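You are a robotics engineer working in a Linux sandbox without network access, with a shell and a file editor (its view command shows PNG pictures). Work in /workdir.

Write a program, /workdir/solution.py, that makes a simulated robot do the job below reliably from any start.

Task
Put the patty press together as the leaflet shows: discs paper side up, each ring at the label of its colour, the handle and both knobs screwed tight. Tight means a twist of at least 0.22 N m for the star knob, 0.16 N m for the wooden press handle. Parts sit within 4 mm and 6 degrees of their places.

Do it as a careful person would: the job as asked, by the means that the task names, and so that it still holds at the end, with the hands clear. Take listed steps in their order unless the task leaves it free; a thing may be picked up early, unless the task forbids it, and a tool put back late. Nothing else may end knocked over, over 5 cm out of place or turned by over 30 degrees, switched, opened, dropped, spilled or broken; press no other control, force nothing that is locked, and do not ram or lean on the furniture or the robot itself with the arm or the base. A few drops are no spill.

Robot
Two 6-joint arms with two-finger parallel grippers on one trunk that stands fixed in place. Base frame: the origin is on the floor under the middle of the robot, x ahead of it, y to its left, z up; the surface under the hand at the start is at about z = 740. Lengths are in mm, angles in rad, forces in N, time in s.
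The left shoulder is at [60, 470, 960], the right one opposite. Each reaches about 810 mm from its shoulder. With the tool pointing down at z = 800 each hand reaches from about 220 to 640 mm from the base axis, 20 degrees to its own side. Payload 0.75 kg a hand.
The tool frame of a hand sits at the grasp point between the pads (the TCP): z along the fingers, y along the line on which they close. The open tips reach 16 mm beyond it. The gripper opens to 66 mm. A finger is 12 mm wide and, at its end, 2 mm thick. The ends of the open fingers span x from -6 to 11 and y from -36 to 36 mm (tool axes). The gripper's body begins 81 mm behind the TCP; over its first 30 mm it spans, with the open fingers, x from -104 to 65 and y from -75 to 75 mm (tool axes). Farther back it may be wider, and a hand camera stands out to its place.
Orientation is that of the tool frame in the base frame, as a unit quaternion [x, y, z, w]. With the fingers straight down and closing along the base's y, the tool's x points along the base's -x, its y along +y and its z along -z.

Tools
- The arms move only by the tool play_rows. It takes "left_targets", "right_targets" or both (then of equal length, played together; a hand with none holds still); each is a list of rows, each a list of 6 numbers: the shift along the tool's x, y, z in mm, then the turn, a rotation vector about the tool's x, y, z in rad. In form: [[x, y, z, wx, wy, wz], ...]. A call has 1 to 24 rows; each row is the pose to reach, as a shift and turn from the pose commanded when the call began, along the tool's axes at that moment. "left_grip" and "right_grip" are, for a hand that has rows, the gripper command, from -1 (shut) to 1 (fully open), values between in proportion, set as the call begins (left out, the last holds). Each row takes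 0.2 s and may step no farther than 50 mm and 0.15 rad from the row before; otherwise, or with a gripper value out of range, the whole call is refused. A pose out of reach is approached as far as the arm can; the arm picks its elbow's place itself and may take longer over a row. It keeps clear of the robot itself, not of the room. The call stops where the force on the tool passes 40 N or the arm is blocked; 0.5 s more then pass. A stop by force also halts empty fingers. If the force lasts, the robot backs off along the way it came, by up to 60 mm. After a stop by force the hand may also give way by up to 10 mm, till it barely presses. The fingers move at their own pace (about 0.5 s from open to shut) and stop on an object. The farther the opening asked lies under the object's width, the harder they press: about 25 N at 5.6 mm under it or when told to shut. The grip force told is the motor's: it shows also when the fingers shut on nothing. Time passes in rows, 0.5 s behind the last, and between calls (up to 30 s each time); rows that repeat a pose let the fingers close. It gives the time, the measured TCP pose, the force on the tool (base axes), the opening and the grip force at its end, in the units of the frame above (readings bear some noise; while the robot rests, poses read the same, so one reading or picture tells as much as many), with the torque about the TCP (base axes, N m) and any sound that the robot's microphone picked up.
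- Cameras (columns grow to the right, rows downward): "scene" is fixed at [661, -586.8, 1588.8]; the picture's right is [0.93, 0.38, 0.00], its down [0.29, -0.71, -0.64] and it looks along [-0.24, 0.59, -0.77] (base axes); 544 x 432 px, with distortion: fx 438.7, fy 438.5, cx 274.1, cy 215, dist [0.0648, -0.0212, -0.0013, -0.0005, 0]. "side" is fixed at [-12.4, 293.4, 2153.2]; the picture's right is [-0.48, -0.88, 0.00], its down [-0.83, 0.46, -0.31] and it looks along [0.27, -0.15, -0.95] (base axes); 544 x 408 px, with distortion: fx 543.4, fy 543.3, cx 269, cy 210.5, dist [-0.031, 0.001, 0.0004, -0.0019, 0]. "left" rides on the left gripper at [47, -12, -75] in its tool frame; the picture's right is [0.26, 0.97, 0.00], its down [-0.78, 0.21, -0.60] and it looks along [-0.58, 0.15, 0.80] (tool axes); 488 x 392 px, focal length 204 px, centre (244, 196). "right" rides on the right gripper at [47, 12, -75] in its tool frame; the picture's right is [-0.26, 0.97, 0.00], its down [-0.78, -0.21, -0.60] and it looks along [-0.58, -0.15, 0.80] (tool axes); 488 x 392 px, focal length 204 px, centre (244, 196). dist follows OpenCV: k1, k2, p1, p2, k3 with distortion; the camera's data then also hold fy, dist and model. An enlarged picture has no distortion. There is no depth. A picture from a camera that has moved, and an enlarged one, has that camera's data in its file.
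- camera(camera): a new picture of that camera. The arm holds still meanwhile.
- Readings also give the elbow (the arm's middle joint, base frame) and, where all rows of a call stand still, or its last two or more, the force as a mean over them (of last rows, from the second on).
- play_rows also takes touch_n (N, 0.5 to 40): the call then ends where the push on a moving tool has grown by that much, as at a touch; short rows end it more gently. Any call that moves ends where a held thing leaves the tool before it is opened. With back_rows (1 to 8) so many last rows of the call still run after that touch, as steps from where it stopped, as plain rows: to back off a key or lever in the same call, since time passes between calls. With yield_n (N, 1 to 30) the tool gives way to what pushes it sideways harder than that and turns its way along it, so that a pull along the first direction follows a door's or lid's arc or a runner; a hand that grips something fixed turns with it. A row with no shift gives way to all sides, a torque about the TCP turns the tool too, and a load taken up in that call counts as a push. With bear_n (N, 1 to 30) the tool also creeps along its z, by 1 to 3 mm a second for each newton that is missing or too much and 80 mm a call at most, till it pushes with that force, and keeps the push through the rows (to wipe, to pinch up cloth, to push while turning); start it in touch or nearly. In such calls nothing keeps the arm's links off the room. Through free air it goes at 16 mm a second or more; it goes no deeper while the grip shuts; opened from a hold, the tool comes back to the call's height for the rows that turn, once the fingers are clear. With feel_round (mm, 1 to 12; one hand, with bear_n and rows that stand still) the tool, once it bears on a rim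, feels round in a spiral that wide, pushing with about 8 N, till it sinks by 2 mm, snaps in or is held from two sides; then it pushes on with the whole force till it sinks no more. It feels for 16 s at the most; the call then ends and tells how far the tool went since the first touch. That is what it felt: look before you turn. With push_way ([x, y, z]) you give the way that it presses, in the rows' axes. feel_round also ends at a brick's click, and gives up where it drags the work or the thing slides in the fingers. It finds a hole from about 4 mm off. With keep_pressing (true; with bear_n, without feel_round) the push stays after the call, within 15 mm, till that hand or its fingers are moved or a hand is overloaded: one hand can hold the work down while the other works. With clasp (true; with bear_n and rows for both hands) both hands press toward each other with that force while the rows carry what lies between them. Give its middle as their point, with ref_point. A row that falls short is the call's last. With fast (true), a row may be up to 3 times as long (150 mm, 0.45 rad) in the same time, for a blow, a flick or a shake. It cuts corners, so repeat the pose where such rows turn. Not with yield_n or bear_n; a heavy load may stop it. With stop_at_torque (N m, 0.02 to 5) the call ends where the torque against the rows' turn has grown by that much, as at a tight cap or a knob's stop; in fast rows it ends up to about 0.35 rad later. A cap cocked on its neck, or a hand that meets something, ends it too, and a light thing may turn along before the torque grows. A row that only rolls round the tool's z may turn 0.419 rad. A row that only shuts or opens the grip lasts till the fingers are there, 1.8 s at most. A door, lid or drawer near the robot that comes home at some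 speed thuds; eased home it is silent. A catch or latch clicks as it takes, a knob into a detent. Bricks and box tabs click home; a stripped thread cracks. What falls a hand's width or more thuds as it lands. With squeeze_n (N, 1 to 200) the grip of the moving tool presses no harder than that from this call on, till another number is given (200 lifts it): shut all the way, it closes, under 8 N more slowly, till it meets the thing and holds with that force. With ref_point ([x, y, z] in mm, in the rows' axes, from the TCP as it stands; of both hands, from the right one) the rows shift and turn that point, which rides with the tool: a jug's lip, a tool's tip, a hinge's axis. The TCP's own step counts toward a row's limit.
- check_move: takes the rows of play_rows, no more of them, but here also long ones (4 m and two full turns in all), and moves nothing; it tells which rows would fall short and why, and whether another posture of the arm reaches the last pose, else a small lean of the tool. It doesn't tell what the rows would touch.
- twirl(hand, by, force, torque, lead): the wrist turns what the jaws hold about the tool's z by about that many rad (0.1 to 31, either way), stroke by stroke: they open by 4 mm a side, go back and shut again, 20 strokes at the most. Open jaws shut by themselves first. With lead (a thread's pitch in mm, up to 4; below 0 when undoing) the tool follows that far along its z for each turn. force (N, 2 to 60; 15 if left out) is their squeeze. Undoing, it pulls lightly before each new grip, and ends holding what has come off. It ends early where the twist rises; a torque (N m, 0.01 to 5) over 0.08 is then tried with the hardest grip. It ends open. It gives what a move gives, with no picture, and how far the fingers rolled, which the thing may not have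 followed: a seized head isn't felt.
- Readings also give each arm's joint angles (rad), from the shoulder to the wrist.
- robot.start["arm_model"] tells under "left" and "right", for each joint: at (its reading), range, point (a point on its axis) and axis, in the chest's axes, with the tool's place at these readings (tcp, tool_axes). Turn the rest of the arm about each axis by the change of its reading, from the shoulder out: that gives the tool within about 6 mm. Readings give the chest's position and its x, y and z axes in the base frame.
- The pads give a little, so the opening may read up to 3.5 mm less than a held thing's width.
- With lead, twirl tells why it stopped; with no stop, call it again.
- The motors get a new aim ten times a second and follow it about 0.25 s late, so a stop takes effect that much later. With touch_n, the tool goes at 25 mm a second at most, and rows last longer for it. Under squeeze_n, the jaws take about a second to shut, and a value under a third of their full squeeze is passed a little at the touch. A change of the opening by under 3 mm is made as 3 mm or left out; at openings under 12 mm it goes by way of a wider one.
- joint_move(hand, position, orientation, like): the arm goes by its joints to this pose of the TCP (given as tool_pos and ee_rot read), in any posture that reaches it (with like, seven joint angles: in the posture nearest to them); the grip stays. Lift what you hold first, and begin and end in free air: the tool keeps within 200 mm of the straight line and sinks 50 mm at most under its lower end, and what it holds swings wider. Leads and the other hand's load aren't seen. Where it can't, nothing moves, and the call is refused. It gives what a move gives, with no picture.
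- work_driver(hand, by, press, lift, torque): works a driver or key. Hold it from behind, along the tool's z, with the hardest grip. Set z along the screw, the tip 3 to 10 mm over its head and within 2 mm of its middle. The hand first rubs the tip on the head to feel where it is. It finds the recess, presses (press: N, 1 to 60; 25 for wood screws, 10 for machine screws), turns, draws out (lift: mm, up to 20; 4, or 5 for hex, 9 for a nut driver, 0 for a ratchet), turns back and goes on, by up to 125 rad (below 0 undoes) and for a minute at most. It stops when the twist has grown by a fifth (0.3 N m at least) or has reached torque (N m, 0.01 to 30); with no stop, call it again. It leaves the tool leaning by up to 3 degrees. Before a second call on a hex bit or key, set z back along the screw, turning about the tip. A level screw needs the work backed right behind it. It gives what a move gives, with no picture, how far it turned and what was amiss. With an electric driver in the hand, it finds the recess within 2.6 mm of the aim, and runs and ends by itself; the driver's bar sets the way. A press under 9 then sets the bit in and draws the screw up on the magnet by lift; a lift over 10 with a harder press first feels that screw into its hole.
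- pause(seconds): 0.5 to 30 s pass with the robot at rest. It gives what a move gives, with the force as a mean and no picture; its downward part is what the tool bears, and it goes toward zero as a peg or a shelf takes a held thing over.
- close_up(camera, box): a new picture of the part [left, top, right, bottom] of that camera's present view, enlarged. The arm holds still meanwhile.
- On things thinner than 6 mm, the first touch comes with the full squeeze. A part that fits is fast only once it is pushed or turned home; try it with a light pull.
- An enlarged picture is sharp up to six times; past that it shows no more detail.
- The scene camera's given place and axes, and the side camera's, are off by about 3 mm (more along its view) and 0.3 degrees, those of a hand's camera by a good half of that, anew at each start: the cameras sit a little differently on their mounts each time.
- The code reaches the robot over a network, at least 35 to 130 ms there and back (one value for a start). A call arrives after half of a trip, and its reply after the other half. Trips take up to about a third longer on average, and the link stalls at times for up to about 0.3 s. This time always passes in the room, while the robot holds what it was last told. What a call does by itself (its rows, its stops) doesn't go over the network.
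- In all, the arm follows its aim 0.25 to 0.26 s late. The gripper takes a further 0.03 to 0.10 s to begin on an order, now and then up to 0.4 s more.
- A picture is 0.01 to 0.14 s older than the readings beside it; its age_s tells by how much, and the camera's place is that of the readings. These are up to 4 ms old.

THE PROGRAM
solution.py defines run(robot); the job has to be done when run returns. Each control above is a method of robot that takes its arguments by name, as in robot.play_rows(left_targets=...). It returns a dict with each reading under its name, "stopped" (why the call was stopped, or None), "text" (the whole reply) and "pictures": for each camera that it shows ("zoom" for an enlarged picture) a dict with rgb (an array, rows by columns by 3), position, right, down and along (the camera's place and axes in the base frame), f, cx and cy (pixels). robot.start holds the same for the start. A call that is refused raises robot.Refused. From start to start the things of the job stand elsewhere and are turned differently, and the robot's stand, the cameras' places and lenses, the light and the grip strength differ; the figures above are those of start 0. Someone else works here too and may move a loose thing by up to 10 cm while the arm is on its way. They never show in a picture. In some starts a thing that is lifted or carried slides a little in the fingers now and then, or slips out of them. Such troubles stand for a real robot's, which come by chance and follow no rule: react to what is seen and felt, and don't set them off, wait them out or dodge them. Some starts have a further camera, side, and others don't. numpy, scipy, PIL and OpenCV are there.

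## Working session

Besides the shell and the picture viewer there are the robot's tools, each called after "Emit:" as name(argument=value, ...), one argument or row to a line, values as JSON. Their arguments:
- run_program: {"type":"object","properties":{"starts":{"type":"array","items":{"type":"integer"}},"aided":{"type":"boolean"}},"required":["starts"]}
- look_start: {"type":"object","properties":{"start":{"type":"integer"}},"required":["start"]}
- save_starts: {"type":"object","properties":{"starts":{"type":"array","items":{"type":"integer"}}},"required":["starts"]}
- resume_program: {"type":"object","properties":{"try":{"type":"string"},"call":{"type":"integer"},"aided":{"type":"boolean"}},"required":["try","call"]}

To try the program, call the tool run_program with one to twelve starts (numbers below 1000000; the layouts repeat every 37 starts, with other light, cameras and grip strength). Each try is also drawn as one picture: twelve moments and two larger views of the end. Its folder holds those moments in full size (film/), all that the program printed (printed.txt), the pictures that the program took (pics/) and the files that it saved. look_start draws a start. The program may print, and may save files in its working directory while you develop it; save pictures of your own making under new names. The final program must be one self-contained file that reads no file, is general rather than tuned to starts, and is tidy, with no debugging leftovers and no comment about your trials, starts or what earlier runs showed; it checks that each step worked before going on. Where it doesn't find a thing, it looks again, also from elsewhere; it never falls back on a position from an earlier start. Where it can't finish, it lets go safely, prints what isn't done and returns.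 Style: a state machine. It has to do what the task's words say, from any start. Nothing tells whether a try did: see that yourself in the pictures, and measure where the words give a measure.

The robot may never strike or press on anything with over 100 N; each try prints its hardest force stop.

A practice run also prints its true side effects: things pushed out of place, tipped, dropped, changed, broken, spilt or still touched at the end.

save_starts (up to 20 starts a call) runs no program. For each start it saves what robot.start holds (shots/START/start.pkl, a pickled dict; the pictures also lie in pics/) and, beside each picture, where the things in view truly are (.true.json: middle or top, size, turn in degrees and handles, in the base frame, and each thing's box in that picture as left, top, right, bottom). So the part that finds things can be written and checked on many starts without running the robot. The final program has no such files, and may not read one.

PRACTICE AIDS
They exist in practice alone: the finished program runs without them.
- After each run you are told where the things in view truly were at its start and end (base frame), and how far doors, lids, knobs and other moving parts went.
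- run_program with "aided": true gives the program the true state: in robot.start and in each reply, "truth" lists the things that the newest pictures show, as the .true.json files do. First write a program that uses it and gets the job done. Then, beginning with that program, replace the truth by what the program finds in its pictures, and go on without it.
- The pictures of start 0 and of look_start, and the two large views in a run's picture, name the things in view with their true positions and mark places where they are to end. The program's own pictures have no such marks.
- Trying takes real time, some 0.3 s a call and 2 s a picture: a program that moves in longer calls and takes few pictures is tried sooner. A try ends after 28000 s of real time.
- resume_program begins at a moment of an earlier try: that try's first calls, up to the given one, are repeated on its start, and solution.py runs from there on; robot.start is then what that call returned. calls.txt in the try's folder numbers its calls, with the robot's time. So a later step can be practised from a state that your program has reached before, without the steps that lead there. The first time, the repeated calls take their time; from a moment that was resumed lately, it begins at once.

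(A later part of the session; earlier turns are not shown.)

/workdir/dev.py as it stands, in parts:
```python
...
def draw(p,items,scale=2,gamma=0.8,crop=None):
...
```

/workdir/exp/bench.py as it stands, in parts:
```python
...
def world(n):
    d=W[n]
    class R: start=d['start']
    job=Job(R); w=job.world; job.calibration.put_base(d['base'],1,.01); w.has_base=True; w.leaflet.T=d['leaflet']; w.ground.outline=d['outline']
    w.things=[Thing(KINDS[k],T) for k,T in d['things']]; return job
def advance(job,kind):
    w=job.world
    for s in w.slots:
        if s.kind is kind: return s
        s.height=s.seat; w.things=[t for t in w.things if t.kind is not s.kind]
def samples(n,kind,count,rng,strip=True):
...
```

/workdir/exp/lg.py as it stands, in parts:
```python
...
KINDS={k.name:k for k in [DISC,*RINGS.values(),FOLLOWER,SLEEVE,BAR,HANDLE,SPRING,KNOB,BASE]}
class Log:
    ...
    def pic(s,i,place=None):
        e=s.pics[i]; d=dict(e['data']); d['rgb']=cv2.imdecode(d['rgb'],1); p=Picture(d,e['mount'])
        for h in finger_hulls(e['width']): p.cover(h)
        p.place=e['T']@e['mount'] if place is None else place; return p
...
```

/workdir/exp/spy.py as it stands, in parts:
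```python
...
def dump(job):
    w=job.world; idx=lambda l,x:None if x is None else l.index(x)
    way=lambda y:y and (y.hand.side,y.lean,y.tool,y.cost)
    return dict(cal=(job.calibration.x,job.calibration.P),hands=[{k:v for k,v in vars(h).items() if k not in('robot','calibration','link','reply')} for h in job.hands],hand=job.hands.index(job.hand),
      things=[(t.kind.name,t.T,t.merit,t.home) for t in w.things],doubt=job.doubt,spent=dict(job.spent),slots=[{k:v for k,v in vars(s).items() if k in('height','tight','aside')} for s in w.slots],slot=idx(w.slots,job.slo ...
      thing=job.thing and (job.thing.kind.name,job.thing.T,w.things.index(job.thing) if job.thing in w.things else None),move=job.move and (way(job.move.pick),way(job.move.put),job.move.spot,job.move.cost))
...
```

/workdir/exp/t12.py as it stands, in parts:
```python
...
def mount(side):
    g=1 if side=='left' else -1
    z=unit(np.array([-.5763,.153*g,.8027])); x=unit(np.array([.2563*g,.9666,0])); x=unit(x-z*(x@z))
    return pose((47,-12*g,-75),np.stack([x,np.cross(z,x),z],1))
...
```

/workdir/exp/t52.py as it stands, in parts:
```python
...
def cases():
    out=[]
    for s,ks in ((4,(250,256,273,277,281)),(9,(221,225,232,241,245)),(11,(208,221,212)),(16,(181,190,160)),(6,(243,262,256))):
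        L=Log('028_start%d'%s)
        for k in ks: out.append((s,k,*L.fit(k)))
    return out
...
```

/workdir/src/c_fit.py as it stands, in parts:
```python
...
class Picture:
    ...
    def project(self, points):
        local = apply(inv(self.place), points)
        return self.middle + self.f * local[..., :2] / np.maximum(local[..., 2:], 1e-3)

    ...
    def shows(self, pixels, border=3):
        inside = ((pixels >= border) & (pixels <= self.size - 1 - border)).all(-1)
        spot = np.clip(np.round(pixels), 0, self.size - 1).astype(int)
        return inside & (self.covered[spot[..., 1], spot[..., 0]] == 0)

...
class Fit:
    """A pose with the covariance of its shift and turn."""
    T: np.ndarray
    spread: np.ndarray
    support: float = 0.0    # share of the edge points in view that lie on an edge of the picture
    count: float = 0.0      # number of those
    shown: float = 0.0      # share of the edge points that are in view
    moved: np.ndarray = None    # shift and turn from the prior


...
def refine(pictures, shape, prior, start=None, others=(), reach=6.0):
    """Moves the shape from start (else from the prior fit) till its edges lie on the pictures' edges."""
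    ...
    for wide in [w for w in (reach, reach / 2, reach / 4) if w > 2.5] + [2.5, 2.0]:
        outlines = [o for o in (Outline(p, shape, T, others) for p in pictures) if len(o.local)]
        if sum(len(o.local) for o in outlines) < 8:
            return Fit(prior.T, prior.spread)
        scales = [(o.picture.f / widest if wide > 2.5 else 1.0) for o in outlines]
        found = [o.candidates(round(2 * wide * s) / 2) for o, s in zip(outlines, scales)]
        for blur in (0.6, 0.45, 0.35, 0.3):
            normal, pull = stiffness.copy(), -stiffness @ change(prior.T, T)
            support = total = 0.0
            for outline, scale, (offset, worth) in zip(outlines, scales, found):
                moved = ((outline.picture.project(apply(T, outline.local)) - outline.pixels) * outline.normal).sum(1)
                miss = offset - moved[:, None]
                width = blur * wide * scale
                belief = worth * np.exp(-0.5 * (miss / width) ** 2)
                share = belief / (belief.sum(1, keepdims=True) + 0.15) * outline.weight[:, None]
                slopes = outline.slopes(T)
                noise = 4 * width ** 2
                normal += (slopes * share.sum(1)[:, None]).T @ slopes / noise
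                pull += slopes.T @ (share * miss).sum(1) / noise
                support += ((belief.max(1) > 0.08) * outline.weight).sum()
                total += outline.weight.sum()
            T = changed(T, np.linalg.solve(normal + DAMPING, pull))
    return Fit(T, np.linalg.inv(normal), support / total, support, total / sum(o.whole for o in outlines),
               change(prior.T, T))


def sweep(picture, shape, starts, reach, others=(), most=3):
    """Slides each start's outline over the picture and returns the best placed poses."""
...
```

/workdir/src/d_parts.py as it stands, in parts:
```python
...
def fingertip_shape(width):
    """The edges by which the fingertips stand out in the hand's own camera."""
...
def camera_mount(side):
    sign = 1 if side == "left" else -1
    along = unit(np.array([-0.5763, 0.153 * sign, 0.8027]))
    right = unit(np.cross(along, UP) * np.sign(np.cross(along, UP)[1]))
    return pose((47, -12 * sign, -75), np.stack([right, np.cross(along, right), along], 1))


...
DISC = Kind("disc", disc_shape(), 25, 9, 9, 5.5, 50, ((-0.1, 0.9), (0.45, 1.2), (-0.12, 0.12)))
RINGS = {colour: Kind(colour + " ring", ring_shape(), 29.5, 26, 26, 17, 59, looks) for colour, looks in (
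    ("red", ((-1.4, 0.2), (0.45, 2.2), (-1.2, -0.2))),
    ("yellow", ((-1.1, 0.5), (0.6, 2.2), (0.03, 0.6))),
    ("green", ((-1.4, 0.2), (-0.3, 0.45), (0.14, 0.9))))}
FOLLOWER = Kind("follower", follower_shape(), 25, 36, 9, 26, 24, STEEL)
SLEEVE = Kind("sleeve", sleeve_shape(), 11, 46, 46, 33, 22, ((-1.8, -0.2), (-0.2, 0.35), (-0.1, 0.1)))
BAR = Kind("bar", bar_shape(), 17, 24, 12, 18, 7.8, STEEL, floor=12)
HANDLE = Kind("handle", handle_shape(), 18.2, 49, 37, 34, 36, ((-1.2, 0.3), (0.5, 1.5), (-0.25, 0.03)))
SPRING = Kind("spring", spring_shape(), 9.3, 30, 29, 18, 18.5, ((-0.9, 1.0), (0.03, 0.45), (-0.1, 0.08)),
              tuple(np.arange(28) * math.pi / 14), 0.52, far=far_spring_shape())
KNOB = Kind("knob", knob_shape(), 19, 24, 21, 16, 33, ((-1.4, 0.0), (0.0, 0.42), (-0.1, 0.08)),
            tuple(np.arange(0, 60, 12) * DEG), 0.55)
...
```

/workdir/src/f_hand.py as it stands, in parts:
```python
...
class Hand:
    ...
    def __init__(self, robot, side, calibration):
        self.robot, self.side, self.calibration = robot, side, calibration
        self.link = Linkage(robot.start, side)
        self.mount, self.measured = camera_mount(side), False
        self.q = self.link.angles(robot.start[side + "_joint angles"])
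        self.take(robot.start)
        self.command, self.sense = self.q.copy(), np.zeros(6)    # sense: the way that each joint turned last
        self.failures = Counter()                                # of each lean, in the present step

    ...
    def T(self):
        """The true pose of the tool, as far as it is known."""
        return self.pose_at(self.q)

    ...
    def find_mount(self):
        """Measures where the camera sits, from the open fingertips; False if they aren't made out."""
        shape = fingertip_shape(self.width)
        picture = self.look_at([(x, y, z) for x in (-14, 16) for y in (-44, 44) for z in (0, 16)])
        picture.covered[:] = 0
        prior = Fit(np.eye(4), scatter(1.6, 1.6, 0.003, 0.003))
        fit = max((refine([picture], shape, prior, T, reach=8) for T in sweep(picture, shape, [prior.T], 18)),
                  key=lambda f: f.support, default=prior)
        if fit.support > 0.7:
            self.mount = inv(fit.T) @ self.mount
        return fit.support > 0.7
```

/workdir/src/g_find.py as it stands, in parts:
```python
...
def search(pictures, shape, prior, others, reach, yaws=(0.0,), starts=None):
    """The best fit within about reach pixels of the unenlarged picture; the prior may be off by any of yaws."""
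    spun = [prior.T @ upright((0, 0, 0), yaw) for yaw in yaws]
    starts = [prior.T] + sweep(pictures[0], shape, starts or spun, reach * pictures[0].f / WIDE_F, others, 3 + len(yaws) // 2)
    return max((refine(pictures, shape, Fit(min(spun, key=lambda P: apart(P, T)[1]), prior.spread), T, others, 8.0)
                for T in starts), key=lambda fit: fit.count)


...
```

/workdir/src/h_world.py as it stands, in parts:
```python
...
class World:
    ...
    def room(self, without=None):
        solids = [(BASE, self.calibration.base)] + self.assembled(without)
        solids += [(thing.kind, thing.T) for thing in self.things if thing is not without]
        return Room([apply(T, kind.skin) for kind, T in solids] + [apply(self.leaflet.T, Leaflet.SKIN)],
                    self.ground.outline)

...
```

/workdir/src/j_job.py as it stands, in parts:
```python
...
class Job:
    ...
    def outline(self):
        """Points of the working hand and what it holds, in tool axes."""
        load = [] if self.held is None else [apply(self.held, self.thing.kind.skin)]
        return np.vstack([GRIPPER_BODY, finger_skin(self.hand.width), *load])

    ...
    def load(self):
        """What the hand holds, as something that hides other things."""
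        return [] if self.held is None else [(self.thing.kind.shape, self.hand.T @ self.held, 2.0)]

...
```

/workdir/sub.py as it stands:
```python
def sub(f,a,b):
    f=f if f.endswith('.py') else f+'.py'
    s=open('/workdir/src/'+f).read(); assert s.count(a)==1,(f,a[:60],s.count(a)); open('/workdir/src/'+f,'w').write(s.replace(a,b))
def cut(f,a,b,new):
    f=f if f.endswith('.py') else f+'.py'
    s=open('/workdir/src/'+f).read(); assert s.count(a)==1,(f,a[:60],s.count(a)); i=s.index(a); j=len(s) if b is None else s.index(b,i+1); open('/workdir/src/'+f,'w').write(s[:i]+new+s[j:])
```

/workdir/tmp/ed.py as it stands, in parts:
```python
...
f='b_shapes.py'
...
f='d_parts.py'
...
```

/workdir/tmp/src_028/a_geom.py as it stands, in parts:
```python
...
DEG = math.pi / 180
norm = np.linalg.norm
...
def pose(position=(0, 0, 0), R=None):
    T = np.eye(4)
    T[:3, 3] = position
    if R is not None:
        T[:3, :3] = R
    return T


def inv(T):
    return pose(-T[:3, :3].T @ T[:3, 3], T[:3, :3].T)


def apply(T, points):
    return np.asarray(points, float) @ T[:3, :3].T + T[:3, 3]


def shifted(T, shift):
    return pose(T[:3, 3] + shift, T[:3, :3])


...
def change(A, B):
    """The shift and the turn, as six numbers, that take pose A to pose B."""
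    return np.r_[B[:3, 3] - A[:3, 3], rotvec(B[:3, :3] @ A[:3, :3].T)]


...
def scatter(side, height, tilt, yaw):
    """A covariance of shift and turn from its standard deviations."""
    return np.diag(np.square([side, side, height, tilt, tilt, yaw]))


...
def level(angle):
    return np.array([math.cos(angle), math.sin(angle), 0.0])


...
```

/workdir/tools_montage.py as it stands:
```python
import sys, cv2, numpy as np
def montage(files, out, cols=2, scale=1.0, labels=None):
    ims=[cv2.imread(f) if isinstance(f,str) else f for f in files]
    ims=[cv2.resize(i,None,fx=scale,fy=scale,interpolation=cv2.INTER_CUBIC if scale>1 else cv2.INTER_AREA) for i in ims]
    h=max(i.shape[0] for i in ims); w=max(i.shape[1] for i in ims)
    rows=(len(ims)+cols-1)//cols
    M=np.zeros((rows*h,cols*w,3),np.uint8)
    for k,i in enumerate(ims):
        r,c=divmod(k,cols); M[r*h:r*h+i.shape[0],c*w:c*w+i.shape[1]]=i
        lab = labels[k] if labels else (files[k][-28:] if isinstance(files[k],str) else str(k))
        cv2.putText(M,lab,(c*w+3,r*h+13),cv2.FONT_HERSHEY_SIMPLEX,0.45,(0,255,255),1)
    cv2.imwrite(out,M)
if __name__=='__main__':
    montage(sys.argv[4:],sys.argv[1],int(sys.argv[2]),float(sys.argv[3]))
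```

```bash
cd /workdir && cat exp/lg.py | head -50; cat > exp/t64.py <<'E'
from lg import *
import re
np.set_printoptions(precision=1,suppress=True,linewidth=200)
for s in (3,4,5,6,9,10,11,12,13,14,15,16):
    L=pickle.load(open('runs/028_start%d/log.pkl'%s,'rb'))
    n=sorted(L['snaps'])[2]; d=pickle.loads(L['snaps'][n])[1]
    print(s,[(h['side'],h['measured'],change(camera_mount(h['side']),h['mount'])*[1,1,1,57,57,57]) for h in d['hands']])
    notes=open('runs/028_start%d/notes.txt'%s).read().split('\n'); tag=''; out=[]
    for l in notes:
        if l.startswith('['): tag=l
        if 'plan' in l: plan=' '.join(l.split()[1:3])
        if 'grasp disc' in tag and ' lower ' in l: out.append(plan+' dz '+l.split('[')[1].split()[2])
        if 'grasp disc' in tag and ' held ' in l: out[-1]+=' held '+l.split('[')[1].split(']')[0]+' w'+l.split(' w ')[1][:4]
    print('    ',' | '.join(out))
E
./py exp/t64.py
```

```text
from dev import *
KINDS={k.name:k for k in [DISC,*RINGS.values(),FOLLOWER,SLEEVE,BAR,HANDLE,SPRING,KNOB,BASE]}
class Log:
    def __init__(s,run):
        s.d=pickle.load(open(f'runs/{run}/log.pkl','rb')); s.pics=s.d['pics']; s.fits=s.d['fits']; s.run=run
    def pic(s,i,place=None):
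        e=s.pics[i]; d=dict(e['data']); d['rgb']=cv2.imdecode(d['rgb'],1); p=Picture(d,e['mount'])
        for h in finger_hulls(e['width']): p.cover(h)
        p.place=e['T']@e['mount'] if place is None else place; return p
    def fit(s,k):
        f=s.fits[k]; return [s.pic(*x) for x in f['pics']],KINDS[f['kind']],Fit(*f['prior']),[(KINDS[n].shape,T,m) for n,T,m in f['others']]+[(POSTS,f['pics'][0][1]@inv(s.pics[f['pics'][0][0]]['T']@s.pics[f['pics'][0][0]]['mount'])@s.pics[f['pics'][0][0]]['base'],-.3)],f
    def drawfit(s,k,scale=1,which=None):
        ps,kind,prior,others,f=s.fit(k); return [draw(p,[(kind.shape,f['T'],others)],scale) for p in ps]
    def job(s,n):
        ns={}; src=open('exp/spy.py').read(); g=globals(); exec(src[src.index('def dump'):src.index('SNAPS={}')].replace('for k in KINDS','for k in KINDS.values()'),g)
        class R: start=s.d['start']
        job=Job(R); name,d=pickle.loads(s.d['snaps'][n]); restore(job,d); return job
if __name__=='__main__':
    ims=[];names=[]
    for a in sys.argv[1:]:
        if '_' in a: L=Log(a); continue
        if a[0]=='p': ims.append(draw(L.pic(int(a[1:])),[],1)); names.append(a+' '+L.pics[int(a[1:])]['tag'])
        else:
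            for im in L.drawfit(int(a)): ims.append(im); names.append('%s %s %s %.2f'%(L.run[4:],a,L.fits[int(a)]['by'],L.fits[int(a)]['support']))
    montage(ims,'tmp/m.png',3 if len(ims)<10 else 4,1 if len(ims)<10 else .75,names)
3 [('right', np.True_, array([ 0.9, -1.4, -1.2, -0. , -0.1,  0.1])), ('left', np.True_, array([ 1.1, -1.7,  0.4, -0.1, -0. ,  0.1]))]
     left -30 dz -0.5 held  0.9  0.1 19.1 w48.8 | left 30 dz 1.2 held  5.2  0.1 17.8 w49.2 | left 42 dz 0.6 held  7.6  0.  17.4 w48.8
4 [('right', np.True_, array([ 2. , -0.7,  0.1,  0. ,  0. ,  0. ])), ('left', np.True_, array([-0.8,  1. ,  1.3, -0. , -0. ,  0. ]))]
     left -30 dz 0. held  0.3  0.1 17.5 w49.2 | left 30 dz 0.3 held  5.6  0.1 17.6 w49.2 | left 0 dz 0.6 held  2.6  0.1 16.4 w48.8 | right 30 dz 0. held  4.1 -0.1 19.2 w49.0
5 [('right', np.True_, array([-0.8,  0.3,  2.1, -0. , -0.1,  0.1])), ('left', np.False_, array([0., 0., 0., 0., 0., 0.]))]
     left -30 dz -3.1 | left 30 dz -1.6 held  6.8  2.3 19.8 w48.9 | left -30 dz -3. | left 30 dz -1.6 | left 23 dz -1.7 | left 36 dz -1. held  7.5  2.2 19.4 w49.0 | left 42 dz -0.5 held  8.6  2.2 18.3 w48.9
6 [('right', np.True_, array([-0. , -0.4,  0.2, -0. ,  0. ,  0.1])), ('left', np.True_, array([-1.1,  1.3,  0.2, -0. , -0. , -0.1]))]
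     left 0 dz 1.1 held  0.5  0.1 16.1 w49.3 | right 30 dz 0.3 held  6.7 -0.1 17.8 w49.1 | left 0 dz -0.2 held  3.   0.1 17.4 w48.9 | right 16 dz 0.5 held  3.8 -0.1 17.8 w49.1 | left 0 dz 1.7 held  0.5  0.1 15.9 w49.3 | right 16 dz 0.6 held  4.2 -0.1 17.3 w48.9
9 [('right', np.True_, array([ 0.3, -0.9, -0.8, -0. , -0. ,  0.1])), ('left', np.True_, array([-2.7,  0.9,  0.6,  0. , -0.1, -0.2]))]
     right 23 dz -0.4 held  6.5 -0.1 17.8 w48.9 | right 36 dz 0.3 held  7.1 -0.  17.9 w49.0 | left 0 dz 0. held  3.1  0.1 17.4 w49.3 | right 16 dz -0.2 held  2.6 -0.1 18.6 w49.1
10 [('right', np.True_, array([ 1.2,  0.1, -0. , -0.1, -0. ,  0.2])), ('left', np.True_, array([-0.7,  0.1,  0.2,  0.1, -0. , -0.1]))]
     left -30 dz -0.3 held -2.   0.  17.4 w49.1 | left 36 dz 0.2 held  7.8  0.1 17.  w49.0 | left 0 dz 0.4 held  2.3  0.1 17.1 w49.5 | right 36 dz 0.7 held  4.8 -0.1 18.7 w48.6
11 [('right', np.True_, array([ 1.5,  0. , -0.7,  0. ,  0. ,  0. ])), ('left', np.True_, array([ 0.4, -0.3,  1. , -0. , -0. ,  0. ]))]
     right 36 dz -0.4 held  8.  -0.2 17.6 w49.1 | left 36 dz -0.1 held  6.7  0.  17.9 w48.9 | left -15 dz 0.8 held -0.4  0.1 16.7 w49.1 | right 8 dz 1. held  3.2 -0.1 16.8 w49.1
12 [('right', np.True_, array([ 1.4,  2. , -0.7, -0.1, -0. ,  0.1])), ('left', np.True_, array([-0.3, -1.9,  1.1,  0.1, -0. , -0.1]))]
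     left -30 dz -0. held -1.8  0.1 16.9 w49.1 | left 30 dz 0.5 held  6.4  0.2 17.6 w49.3 | left 0 dz -0.4 held  2.8  0.1 18.  w49.0 | right 30 dz 0.7 held  5.3 -0.1 17.8 w48.6
13 [('right', np.True_, array([-0.3,  0.8, -1.9, -0. ,  0. ,  0.1])), ('left', np.True_, array([-0.4, -1.3, -0.5, -0. ,  0. ,  0.1]))]
     left 36 dz 0.5 held  6.8  0.1 17.1 w48.9 | left 23 dz 0.6 held  4.6  0.1 17.4 w48.9 | left 0 dz 0.7 held  3.4  0.1 16.3 w48.9
14 [('right', np.True_, array([-0.1, -1.9,  1.9,  0. , -0.1,  0. ])), ('left', np.True_, array([ 1.3, -1.8, -1. , -0. , -0. , -0. ]))]
     left -30 dz 0. held  0.9  0.  18.2 w49.2 | left 36 dz 0.6 held  6.8  0.  17.6 w48.8 | left 0 dz 0.2 held  1.9  0.1 17.  w48.8 | right 30 dz -0.6 held  9.4 -0.2 19.  w49.2
15 [('right', np.True_, array([ 0.3, -0.6, -1.2, -0.1, -0. ,  0.2])), ('left', np.True_, array([-2. ,  0.6, -0.7, -0. , -0.1,  0. ]))]
     right 36 dz 0.8 held  5.9 -0.1 18.  w49.1 | left 0 dz 0.3 held  1.   0.1 17.3 w49.3 | right 8 dz -0.4 held  4.3 -0.2 18.2 w49.1 | left 0 dz 0.3 held  3.7  0.  17.4 w48.9 | right 16 dz 1.4 held  4.  -0.2 17.7 w49.1
16 [('right', np.True_, array([-0.6,  2.7, -0.6, -0.1,  0. ,  0.1])), ('left', np.True_, array([-1.6, -0.3, -0.3,  0.1, -0.1, -0.2]))]
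     left 36 dz 0.2 held  6.1  0.2 18.  w49.0 | left 16 dz 0.4 held  4.  -0.  17.7 w49.0 | left 8 dz -0.2 held  3.5  0.2 18.4 w49.0
```

```bash
cd /workdir && cat dev.py | head -40; cat > exp/t65.py <<'E'
from lg import *
np.set_printoptions(precision=1,suppress=True,linewidth=200)
L=Log('028_start5'); ims=[];names=[]
for i,e in enumerate(L.pics[:60]):
    if e['cam']=='left' and e['tag'].startswith('survey') and abs(e['data']['f']-204)>5:
        p=L.pic(i,e['mount']); 
        if not (p.shows(p.project(np.array([[8,33,15.],[8,-33,15]]))*0+p.middle).all()): pass
        px=p.project(np.array([[8,33,15.],[8,-33,15]]))
        if not ((px>0)&(px<p.size)).all(): continue
        p.covered[:]=0; shape=fingertip_shape(e['width']); prior=Fit(np.eye(4),scatter(1.6,1.6,.003,.003))
        fits=[refine([p],shape,prior,T,reach=8) for T in sweep(p,shape,[prior.T],18)]
        print(i,e['width'],[(round(f.support,2),f.T[:3,3]) for f in fits]); f=max(fits,key=lambda f:f.support)
        ims.append(draw(p,[(shape,f.T,[])],1)); names.append(str(i))
montage(ims,'tmp/m.png',2,1.4,names)
E
./py exp/t65.py
```

```text
"""development helpers: loads the sources into one namespace"""
import glob, json, pickle, sys, os
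for _f in sorted(glob.glob('/workdir/src/[a-y]_*.py')): exec(compile(open(_f).read(),_f,'exec'))
from tools_montage import montage
np.set_printoptions(precision=2, suppress=True, linewidth=200)
def loadpic(f):
    j=json.load(open(f.replace('.png','.json'))); j['rgb']=cv2.imread(f)[:,:,::-1].copy(); return j
def draw(p,items,scale=2,gamma=0.8,crop=None):
    im=(255*(p.rgb/255.)**gamma).astype(np.uint8)[:,:,::-1].copy()
    im=cv2.resize(im,None,fx=scale,fy=scale,interpolation=cv2.INTER_CUBIC)
    cs,_=cv2.findContours(p.covered,cv2.RETR_LIST,cv2.CHAIN_APPROX_SIMPLE)
    cv2.polylines(im,[((c+.5)*scale).astype(np.int32) for c in cs],True,(255,0,255),1)
    allp=[]
    for it in items:
        o=Outline(p,it[0],it[1],it[2] if len(it)>2 else ())
        if not len(o.local): continue
        off,w=o.candidates(2.0); ok=(w*np.exp(-.5*(off/.6)**2)).max(1)>0.08
        for u,g in zip(o.pixels,ok): cv2.circle(im,tuple(((u+.5)*scale*16-8).astype(int)),14,(0,255,0) if g else (0,0,255),-1,cv2.LINE_AA,4)
        allp.append(o.pixels)
    if crop and allp:
        c=(np.vstack(allp).mean(0)*scale).astype(int); c=np.clip(c,crop//2,np.array(im.shape[1::-1])-crop//2)
        im=im[c[1]-crop//2:c[1]+crop//2,c[0]-crop//2:c[0]+crop//2].copy()
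    return im
def tool_of(r,h): return pose(r[h+'_tool_pos'],Rotation.from_quat(r[h+'_ee_rot']).as_matrix())
16 66.0 [(np.float64(0.69), array([-1.2,  2.5,  1.8])), (np.float64(0.67), array([ 0.6, -0.5, -1.8])), (np.float64(0.49), array([ 1.2, -0.3,  1.1]))]
25 66.0 [(np.float64(0.69), array([-1.1,  2.6,  1.6])), (np.float64(0.68), array([ 0.6, -0.5, -1.8])), (np.float64(0.54), array([-2.4,  2.2,  2.3]))]
28 66.0 [(np.float64(0.65), array([-1.1,  2.5,  1.7])), (np.float64(0.66), array([ 0.6, -0.5, -1.8])), (np.float64(0.57), array([-2.3,  2.2,  2.5]))]
31 66.0 [(np.float64(0.69), array([-1.1,  2.6,  1.6])), (np.float64(0.7), array([ 0.6, -0.5, -1.9])), (np.float64(0.51), array([-2.3,  2.2,  2.7]))]
```

View /workdir/tmp/m.png

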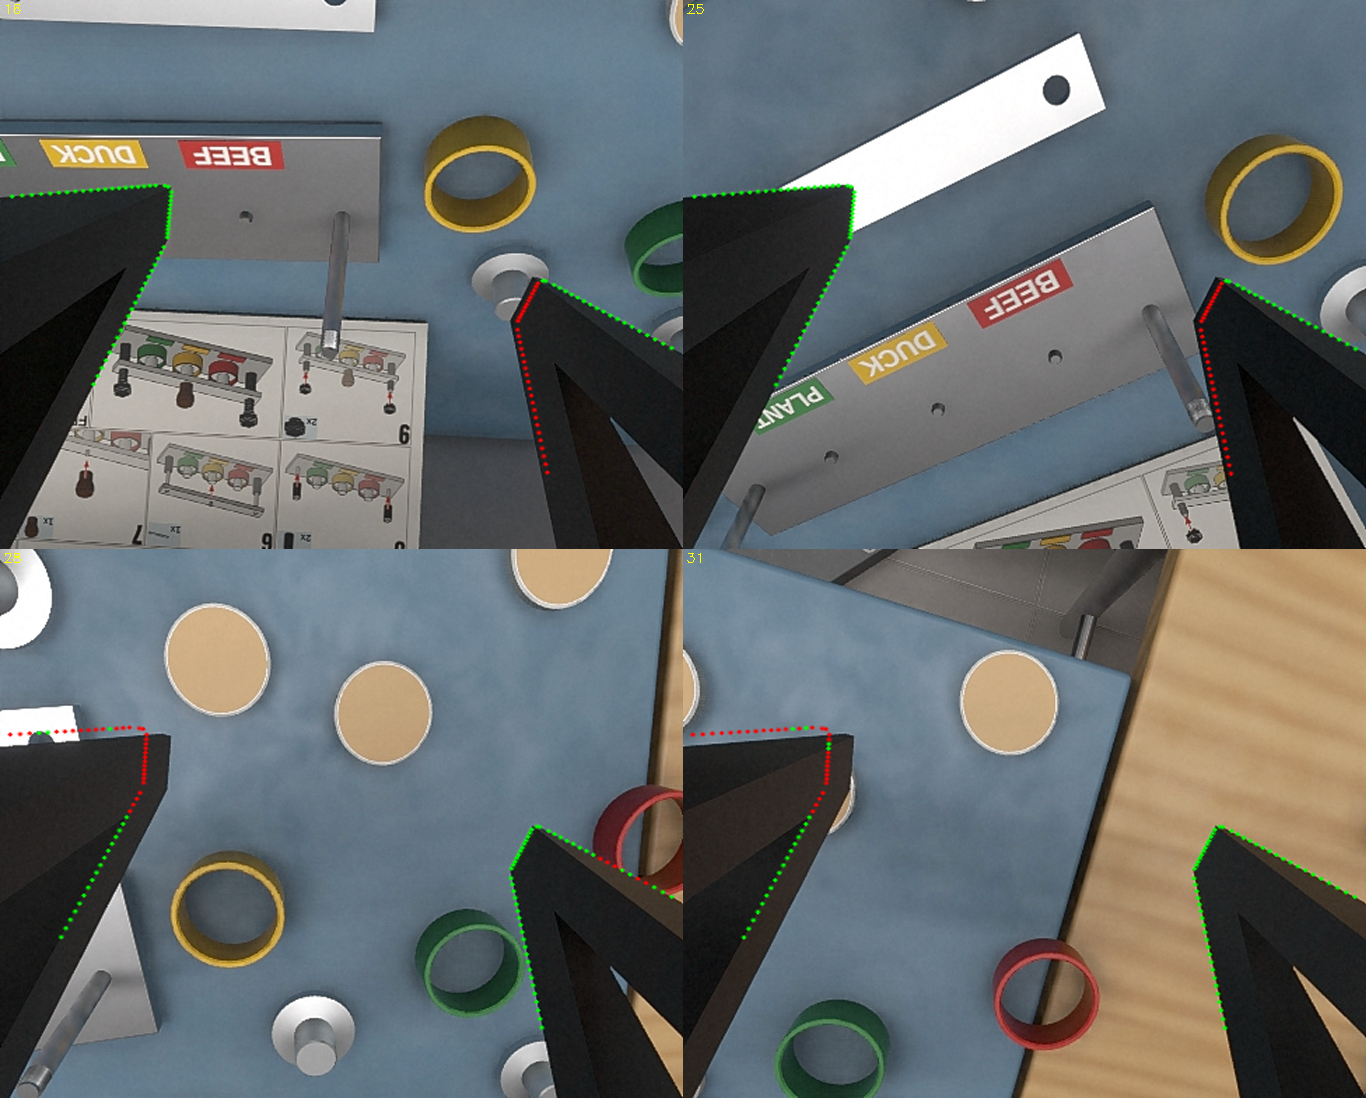

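```bash
cd /workdir && cat > exp/t65.py <<'E'
from lg import *
import time
np.set_printoptions(precision=1,suppress=True,linewidth=200)
for run in sorted(glob.glob('runs/02[78]_start*')):
  L=Log(run[5:]); out=[]
  for i,e in enumerate(L.pics[:60]):
    if e['tag'].startswith('survey') and abs(e['data']['f']-204)>5 and (np.abs(e['mount']-camera_mount(e['cam'])).max()<1e-9):
        p=L.pic(i,e['mount']); px=p.project(np.array([[8,33,15.],[8,-33,15]]))
        if not ((px>0)&(px<p.size)).all(): continue
        p.covered[:]=0; shape=fingertip_shape(e['width']); prior=Fit(np.eye(4),scatter(1.6,1.6,.003,.003))
        starts=[shifted(prior.T,d*e['mount'][:3,2]) for d in (-6,-3,0,3,6)]
        fits=[refine([p],shape,prior,T,reach=8) for T in sweep(p,shape,starts,24,most=6)]
        f=max(fits,key=lambda f:f.support); out.append('%s %.2f %s'%(e['cam'][0],f.support,f.T[:3,3]))
  print(run[5:],' | '.join(out))
E
./py exp/t65.py
```

```text
027_start7 
028_start10 r 0.99 [-1.2 -0.1  0. ] | l 0.96 [ 0.6 -0.1 -0.2]
028_start11 r 0.99 [-1.5 -0.   0.7] | l 1.00 [-0.3  0.3 -1. ]
028_start12 r 1.00 [-1.4 -1.9  0.7] | l 0.95 [ 0.3  2.  -1.1]
028_start13 r 1.00 [ 0.2 -0.8  1.9] | l 1.00 [0.4 1.3 0.5]
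028_start14 r 0.99 [ 0.2  1.9 -1.9] | l 0.99 [-1.3  1.7  1. ]
028_start15 r 1.00 [-0.3  0.7  1.2] | l 1.00 [ 2.  -0.6  0.7]
028_start16 r 0.98 [ 0.6 -2.7  0.6] | l 0.95 [1.6 0.2 0.3]
028_start3 r 0.90 [-0.9  1.5  1.3] | l 1.00 [-1.1  1.7 -0.4]
028_start4 r 1.00 [-2.   0.8 -0.1] | l 1.00 [ 0.8 -1.  -1.3]
028_start5 r 1.00 [ 0.9 -0.3 -2.1] | l 1.00 [-2.   2.1  4. ] | l 0.99 [-2.   2.1  4. ] | l 0.95 [-2.   2.1  4. ] | l 1.00 [-2.   2.2  4. ]
028_start6 r 1.00 [-0.   0.5 -0.2] | l 0.95 [ 1.1 -1.4 -0.2]
028_start9 r 1.00 [-0.3  1.   0.8] | l 1.00 [ 2.7 -1.  -0.6]
```

```bash
cd /workdir && cat > exp/t66.py <<'E'
from lg import *
from collections import defaultdict
R=defaultdict(list)
for run in sorted(glob.glob('runs/028_start*')):
  L=Log(run[5:]); truths=[t for e in L.pics for t in (e['truth'] or [])]
  for k,f in enumerate(L.fits):
    if f['by'] in('confirmed','<listcomp>') or (f['by']=='locate' ):
        kind=KINDS[f['kind']]; m=apply(f['T'],(0,0,kind.height/2)); st=f['T'][2,2]>.9
        if m[2]>775 or f['by']=='locate' and kind.name not in('sleeve','handle'): continue
        c=[t for t in truths if all(w in t['name'].split() for w in kind.name.split()) and norm(np.array(t['centre'])-m)<14 and (t['tilt']<20)==st]
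        ok=bool(c) or (kind is HANDLE and f['support']>.7)
        R[kind.name.split()[-1],st,ok].append((round(float(f['support']),2),run[14:],k))
for k in sorted(R):
    v=sorted(R[k]); print(k,len(v),v[:5] if k[2] else v[-8:])
E
./py exp/t66.py
```

```text
('bar', np.True_, False) 20 [(0.74, '5', 1), (0.75, '10', 2), (0.75, '12', 4), (0.75, '15', 8), (0.75, '15', 10), (0.78, '13', 12), (0.8, '11', 14), (0.96, '5', 0)]
('bar', np.True_, True) 13 [(0.77, '13', 13), (0.78, '3', 2), (0.95, '4', 2), (0.96, '14', 5), (0.98, '3', 1)]
('disc', np.True_, False) 1 [(0.96, '15', 4)]
('disc', np.True_, True) 39 [(0.94, '14', 16), (0.95, '10', 20), (0.95, '11', 21), (0.95, '12', 19), (0.95, '12', 21)]
('follower', np.True_, False) 17 [(0.95, '14', 10), (0.96, '11', 10), (0.96, '13', 14), (0.96, '13', 15), (0.97, '3', 19), (0.98, '15', 1), (0.98, '3', 17), (0.98, '3', 18)]
('follower', np.True_, True) 31 [(0.76, '10', 11), (0.89, '6', 28), (0.9, '12', 20), (0.91, '16', 5), (0.92, '10', 13)]
('handle', np.False_, np.True_) 21 [(0.85, '16', 16), (0.87, '5', 16), (0.87, '5', 167), (0.89, '9', 186), (0.91, '11', 2)]
('handle', np.True_, np.True_) 1 [(0.91, '5', 173)]
('knob', np.True_, False) 20 [(0.78, '16', 3), (0.78, '6', 7), (0.8, '15', 19), (0.81, '4', 3), (0.81, '5', 6), (0.81, '9', 18), (0.82, '14', 2), (0.83, '12', 7)]
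('knob', np.True_, True) 10 [(0.74, '9', 5), (0.75, '11', 3), (0.8, '10', 4), (0.82, '6', 4), (0.83, '12', 9)]
('ring', np.True_, False) 5 [(0.82, '13', 4), (0.82, '16', 10), (0.87, '10', 8), (0.88, '3', 12), (0.96, '11', 7)]
('ring', np.True_, True) 33 [(0.83, '10', 15), (0.84, '12', 24), (0.86, '15', 72), (0.86, '16', 8), (0.87, '12', 22)]
('sleeve', np.False_, False) 17 [(0.77, '10', 230), (0.86, '10', 247), (0.89, '10', 192), (0.89, '10', 263), (0.92, '10', 193), (0.93, '10', 243), (0.95, '10', 253), (0.96, '10', 262)]
('sleeve', np.True_, False) 9 [(0.41, '6', 17), (0.42, '3', 20), (0.53, '3', 8), (0.82, '5', 9), (0.86, '5', 2), (0.87, '15', 3), (0.9, '15', 2), (0.94, '3', 11)]
('sleeve', np.True_, True) 57 [(0.32, '6', 175), (0.73, '3', 137), (0.75, '15', 154), (0.76, '10', 144), (0.76, '5', 144)]
('spring', np.False_, False) 51 [(0.53, '10', 275), (0.54, '10', 203), (0.55, '10', 251), (0.55, '10', 266), (0.56, '10', 202), (0.57, '10', 265), (0.58, '10', 195), (0.64, '10', 204)]
('spring', np.True_, False) 26 [(0.67, '3', 14), (0.67, '4', 5), (0.69, '3', 35), (0.75, '10', 6), (0.8, '10', 5), (0.83, '14', 7), (0.84, '5', 5), (0.85, '11', 1)]
('spring', np.True_, True) 57 [(0.52, '16', 7), (0.52, '9', 251), (0.53, '9', 227), (0.57, '6', 252), (0.58, '4', 279)]
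```

```bash
cd /workdir && ./py exp/lg.py 028_start10 262 253 243 193 192 247 230 204
```

```text
(no output)
```

View /workdir/tmp/m.png

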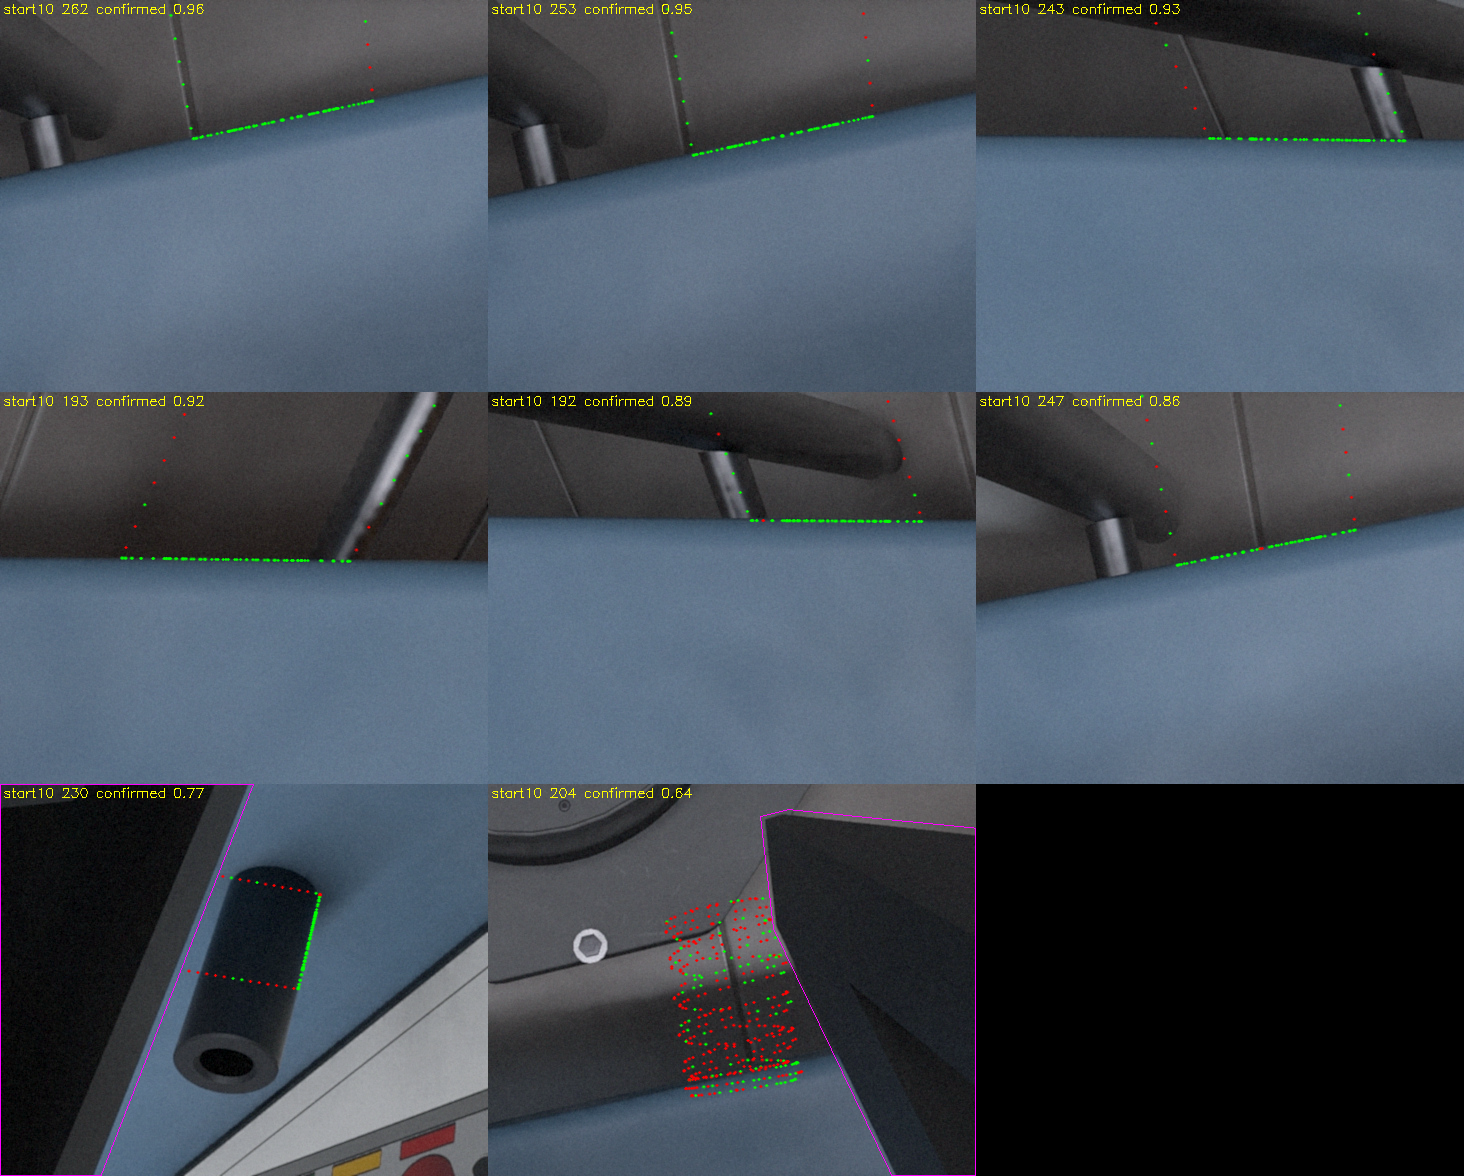

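```bash
cd /workdir && cat > tmp/ed.py <<'E'
from sub import *
sub('c_fit.py','''    moved: np.ndarray = None    # shift and turn from the prior
''','''    weakest: float = 0.0    # the support in the direction of the picture that has least
    moved: np.ndarray = None    # shift and turn from the prior
''')
sub('c_fit.py','''            support = total = 0.0
''','''            met = []
''')
sub('c_fit.py','''                support += ((belief.max(1) > 0.08) * outline.weight).sum()
                total += outline.weight.sum()
''','''                met.append(belief.max(1) > 0.08)
''')
sub('c_fit.py','''    return Fit(T, np.linalg.inv(normal), support / total, support, total / sum(o.whole for o in outlines),
               change(prior.T, T))
''','''    met, weights = np.concatenate(met), np.concatenate([o.weight for o in outlines])
    ways = np.array([level(angle)[:2] for angle in np.arange(0, 180, 15) * DEG])
    across = (ways @ np.vstack([o.normal for o in outlines]).T) ** 2 * weights + 1e-9
    return Fit(T, np.linalg.inv(normal), weights @ met / weights.sum(), weights @ met,
               weights.sum() / sum(o.whole for o in outlines), (across @ met / across.sum(1)).min(), change(prior.T, T))
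''')
sub('f_hand.py','''        fit = max((refine([picture], shape, prior, T, reach=8) for T in sweep(picture, shape, [prior.T], 18)),
                  key=lambda f: f.support, default=prior)
        if fit.support > 0.7:
            self.mount = inv(fit.T) @ self.mount
        return fit.support > 0.7
''','''        starts = sweep(picture, shape, [pose(depth * self.mount[:3, 2]) for depth in (-6, -3, 0, 3, 6)], 24, most=6)
        fit = max((refine([picture], shape, prior, T, reach=8) for T in starts), key=lambda f: f.support, default=prior)
        if fit.support > 0.85:
            self.mount = inv(fit.T) @ self.mount
        return fit.support > 0.85
''')
E
./py tmp/ed.py; cat > exp/t66.py <<'E'
from lg import *
from collections import defaultdict
R=defaultdict(list)
for run in sorted(glob.glob('runs/028_start*')):
  L=Log(run[5:])
  for k,f in enumerate(L.fits):
    if f['by'] in('confirmed','<listcomp>') :
        ps,kind,prior,others,f=L.fit(k); st=f['T'][2,2]>.9
        if kind is SPRING: fit=search(ps,kind.shape,prior,(),4,kind.yaws)
        else: fit=refine(ps,kind.shape,prior,f['T'],(),2.0)
        if fit.support>(.85 if kind is BAR else kind.sure): R[kind.name.split()[-1],bool(st)].append((round(float(fit.weakest),2),round(float(fit.support),2),round(float(fit.shown),2),run[14:],k))
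for k in sorted(R):
    v=sorted(R[k]); print(k,len(v),v[:5] if k[1] or k[0]=='handle' else v)
E
./py exp/t66.py
```

```text
('bar', True) 12 [(0.9, 0.96, 0.81, '5', 0), (0.93, 0.95, 1.0, '4', 2), (0.95, 0.96, 0.72, '14', 5), (0.95, 0.98, 1.0, '3', 1), (0.98, 0.99, 0.64, '16', 9)]
('disc', True) 40 [(0.9, 0.95, 0.71, '4', 21), (0.91, 0.94, 1.0, '11', 21), (0.92, 0.95, 1.0, '14', 17), (0.93, 0.94, 1.0, '12', 19), (0.93, 0.94, 1.0, '14', 16)]
('follower', True) 47 [(0.66, 0.76, 1.0, '10', 11), (0.73, 0.76, 1.0, '14', 12), (0.75, 0.82, 0.89, '13', 17), (0.82, 0.88, 1.0, '6', 28), (0.84, 0.9, 1.0, '12', 20)]
('handle', False) 12 [(0.76, 0.85, 1.0, '16', 16), (0.82, 0.88, 1.0, '5', 16), (0.82, 0.9, 1.0, '13', 5), (0.85, 0.9, 1.0, '14', 11), (0.85, 0.91, 1.0, '11', 2)]
('knob', True) 25 [(0.65, 0.66, 1.0, '10', 249), (0.68, 0.7, 1.0, '10', 10), (0.69, 0.72, 0.77, '5', 10), (0.69, 0.76, 1.0, '3', 3), (0.7, 0.74, 1.0, '13', 3)]
('ring', True) 38 [(0.76, 0.82, 1.0, '13', 4), (0.79, 0.82, 1.0, '16', 10), (0.8, 0.85, 0.93, '15', 72), (0.82, 0.85, 1.0, '12', 24), (0.82, 0.86, 0.71, '16', 8)]
('sleeve', False) 10 [(0.2, 0.76, 0.7, '10', 230), (0.24, 0.88, 0.62, '10', 263), (0.27, 0.63, 1.0, '10', 276), (0.39, 0.67, 1.0, '10', 165), (0.42, 0.88, 0.62, '10', 193), (0.45, 0.88, 0.62, '10', 247), (0.45, 0.89, 0.62, '10', 192), (0.61, 0.95, 0.59, '10', 262), (0.63, 0.94, 0.62, '10', 243), (0.68, 0.95, 0.61, '10', 253)]
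('sleeve', True) 29 [(0.6, 0.8, 1.0, '6', 177), (0.73, 0.83, 1.0, '10', 294), (0.74, 0.8, 1.0, '10', 281), (0.76, 0.82, 1.0, '5', 9), (0.78, 0.86, 1.0, '5', 2)]
('spring', False) 1 [(0.49, 0.55, 0.62, '5', 240)]
('spring', True) 70 [(0.47, 0.53, 1.0, '3', 7), (0.49, 0.52, 1.0, '3', 15), (0.52, 0.6, 1.0, '9', 14), (0.53, 0.56, 1.0, '3', 6), (0.53, 0.62, 1.0, '11', 6)]
```

```bash
cd /workdir && cat exp/bench.py exp/t61.py exp/t58.py; ls -la tmp/worlds.pkl
```

```text
from lg import *
W=pickle.load(open('tmp/worlds.pkl','rb'))
def world(n):
    d=W[n]
    class R: start=d['start']
    job=Job(R); w=job.world; job.calibration.put_base(d['base'],1,.01); w.has_base=True; w.leaflet.T=d['leaflet']; w.ground.outline=d['outline']
    w.things=[Thing(KINDS[k],T) for k,T in d['things']]; return job
def advance(job,kind):
    w=job.world
    for s in w.slots:
        if s.kind is kind: return s
        s.height=s.seat; w.things=[t for t in w.things if t.kind is not s.kind]
def samples(n,kind,count,rng,strip=True):
    job=world(n); w=job.world; room=w.room(); out=[]; B=job.calibration.base[:3,3]
    rim=np.array([level(a) for a in np.arange(0,6.28,.3)])
    for _ in range(4000):
        p=np.array([B[0]+rng.uniform(40,190),B[1]+rng.uniform(-260,260),740])
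        r=27 if kind is HANDLE else kind.radius
        if room.clearance(np.vstack([p+(r+4)*rim,p]),0)>=22 and p[0]<w.leaflet.T[0,3]+40 and p[0]<660:
            out.append(upright((*p[:2],0),rng.uniform(0,6.28))@(lying(kind) if kind is HANDLE else pose((0,0,740))))
            if len(out)==count: break
    return out
from bench import *
rng=np.random.default_rng(0)
for kind in (FOLLOWER,SLEEVE,HANDLE,SPRING,KNOB):
    res=[]
    for n in sorted(W):
        for T in samples(n,kind,3,rng):
            c=[]
            for late in (0,1):
                job=world(n)
                if late: advance(job,kind)
                c.append(min([v.cost for v in ways(job.hands,kind,T,job.world.room()).values()],default=99))
            res.append(c)
    res=np.array(res); print(kind.name,len(res),'blocked early %.2f late %.2f both %.2f | >7: early %.2f late %.2f'%(*(res==99).mean(0),(res.min(1)==99).mean(),*(res>7).mean(0)),flush=True)
from lg import *
L=Log(sys.argv[1]); job=L.job(int(sys.argv[2])); w=job.world; slot=next(s for s in w.slots if not s.done)
print('leaflet',w.leaflet.T[:3,3],heading(w.leaflet.T[:,1])/DEG,'base', w.calibration.base[:3,3])
for th in w.things:
    if th.kind is slot.kind:
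        room=w.room(th); print(th.middle,th.T[:3,2])
        print({(k[0].side[0],k[1]):round(float(v.cost),1) for k,v in ways(job.hands,th.kind,th.T,room).items()})
        print({(k[0].side[0],k[1]):round(float(v.cost),1) for k,v in ways(job.hands,th.kind,w.place_of(slot),room,True,slot.entry-slot.seat+30,slot.twist>0).items()})
        for h in job.hands:
          out=[]
          for lean in sorted(LEANS):
            r=[]
            for sp in spins_for(th.kind,th.T,False):
                tool=th.T@upright((0,0,0),sp)@grasp(th.kind,lean); sl=min(h.link.slack(h.angles_for(T)) for T in (tool,shifted(tool,45*UP)))
                r.append('.' if tool[2,2]>-.5 else ',' if sl<0 else 'B' if room.clearance(apply(tool,GRIPPER_BODY))<4 else 'f' if room.clearance(apply(tool,fingers(th.kind)),0)<2 else '+')
            if set(r)-set('.'): out.append('%d:%s'%(lean,''.join(r)))
          print(h.side,*out)
print(plan_move(w,job.hands,th,slot).cost)
-rw-r--r-- 1 agent agent 103673 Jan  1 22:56 tmp/worlds.pkl
```

```bash
cd /workdir && cat > exp/t67.py <<'E'
from bench import *
rng=np.random.default_rng(1); cases=[]
for kind in (SLEEVE,HANDLE,SPRING,KNOB):
    tot=0
    for n in sorted(W):
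        for T in samples(n,kind,8,rng):
            tot+=1; job=world(n); advance(job,kind)
            if not ways(job.hands,kind,T,job.world.room()):
                early=[]
                for k in (DISC,RINGS['red'],FOLLOWER,SLEEVE,BAR):
                    job=world(n); advance(job,k); early.append(bool(ways(job.hands,kind,T,job.world.room())))
                    if k is kind: break
                cases.append((kind.name,n,T,early)); print(kind.name,n,apply(inv(job.calibration.base),T[:3,3]),T[:2,3],early,flush=True)
    print(kind.name,tot)
pickle.dump(cases,open('tmp/cases.pkl','wb'))
E
time ./py exp/t67.py
```

```text
sleeve 3 [ 43.26  83.26 -14.  ] [629.99 -20.4 ] [True, True, False, False]
sleeve 112
handle 3 [-247.2    52.96   -1.32] [640.42 271.45] [False, False, False, False, False]
handle 3 [-240.54   62.71   -1.32] [649.15 263.49] [False, False, False, False, False]
handle 72
spring 3 [ 22.56  79.49 -14.  ] [629.14   0.61] [False, False, False, False, False]
spring 3 [-59.61  77.88 -14.  ] [638.98  82.21] [False, False, False, False, False]
spring 3 [ 29.82  76.74 -14.  ] [625.4   -6.19] [False, False, False, False, False]
spring 5 [ 88.65  73.51 -14.  ] [601.31 -80.59] [False, False, False, False, False]
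spring 6 [-57.43  85.91 -14.  ] [597.17 -21.66] [True, True, True, False, False]
spring 7 [  8.98  96.58 -14.  ] [549.5  -22.13] [True, True, True, True, True]
spring 7 [  3.4  91.9 -14. ] [544.84 -16.54] [True, True, True, True, True]
spring 10 [-19.07  77.91 -14.  ] [578.62 -36.31] [True, True, True, True, True]
spring 10 [-16.96  92.35 -14.  ] [593.08 -38.25] [True, True, True, True, True]
spring 10 [ 19.17  85.16 -14.  ] [586.32 -74.46] [True, True, True, True, True]
spring 10 [ 23.59  84.24 -14.  ] [585.45 -78.89] [True, True, True, True, True]
spring 12 [102.82  75.11 -14.  ] [ 583.08 -124.92] [True, True, True, True, True]
spring 12 [ 59.65  82.07 -14.  ] [590.87 -81.9 ] [True, True, True, True, True]
spring 12 [ 80.31  75.73 -14.  ] [ 584.13 -102.43] [True, True, True, True, True]
spring 113
knob 3 [102.85  86.02 -14.  ] [624.43 -79.8 ] [False, False, False, False, False]
knob 6 [-147.69   85.6   -14.  ] [591.97  68.45] [False, False, False, False, False]
knob 6 [-146.24   87.16  -14.  ] [593.61  67.09] [False, False, False, False, False]
knob 7 [ 10.78  95.42 -14.  ] [548.33 -23.93] [True, True, True, True, True]
knob 10 [ 36.73  96.78 -14.  ] [598.14 -91.88] [True, True, True, True, True]
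knob 10 [ 25.85  96.01 -14.  ] [597.25 -81.01] [True, True, True, True, True]
knob 95
real	0m30.173s
user	0m29.426s
sys	0m0.948s
```

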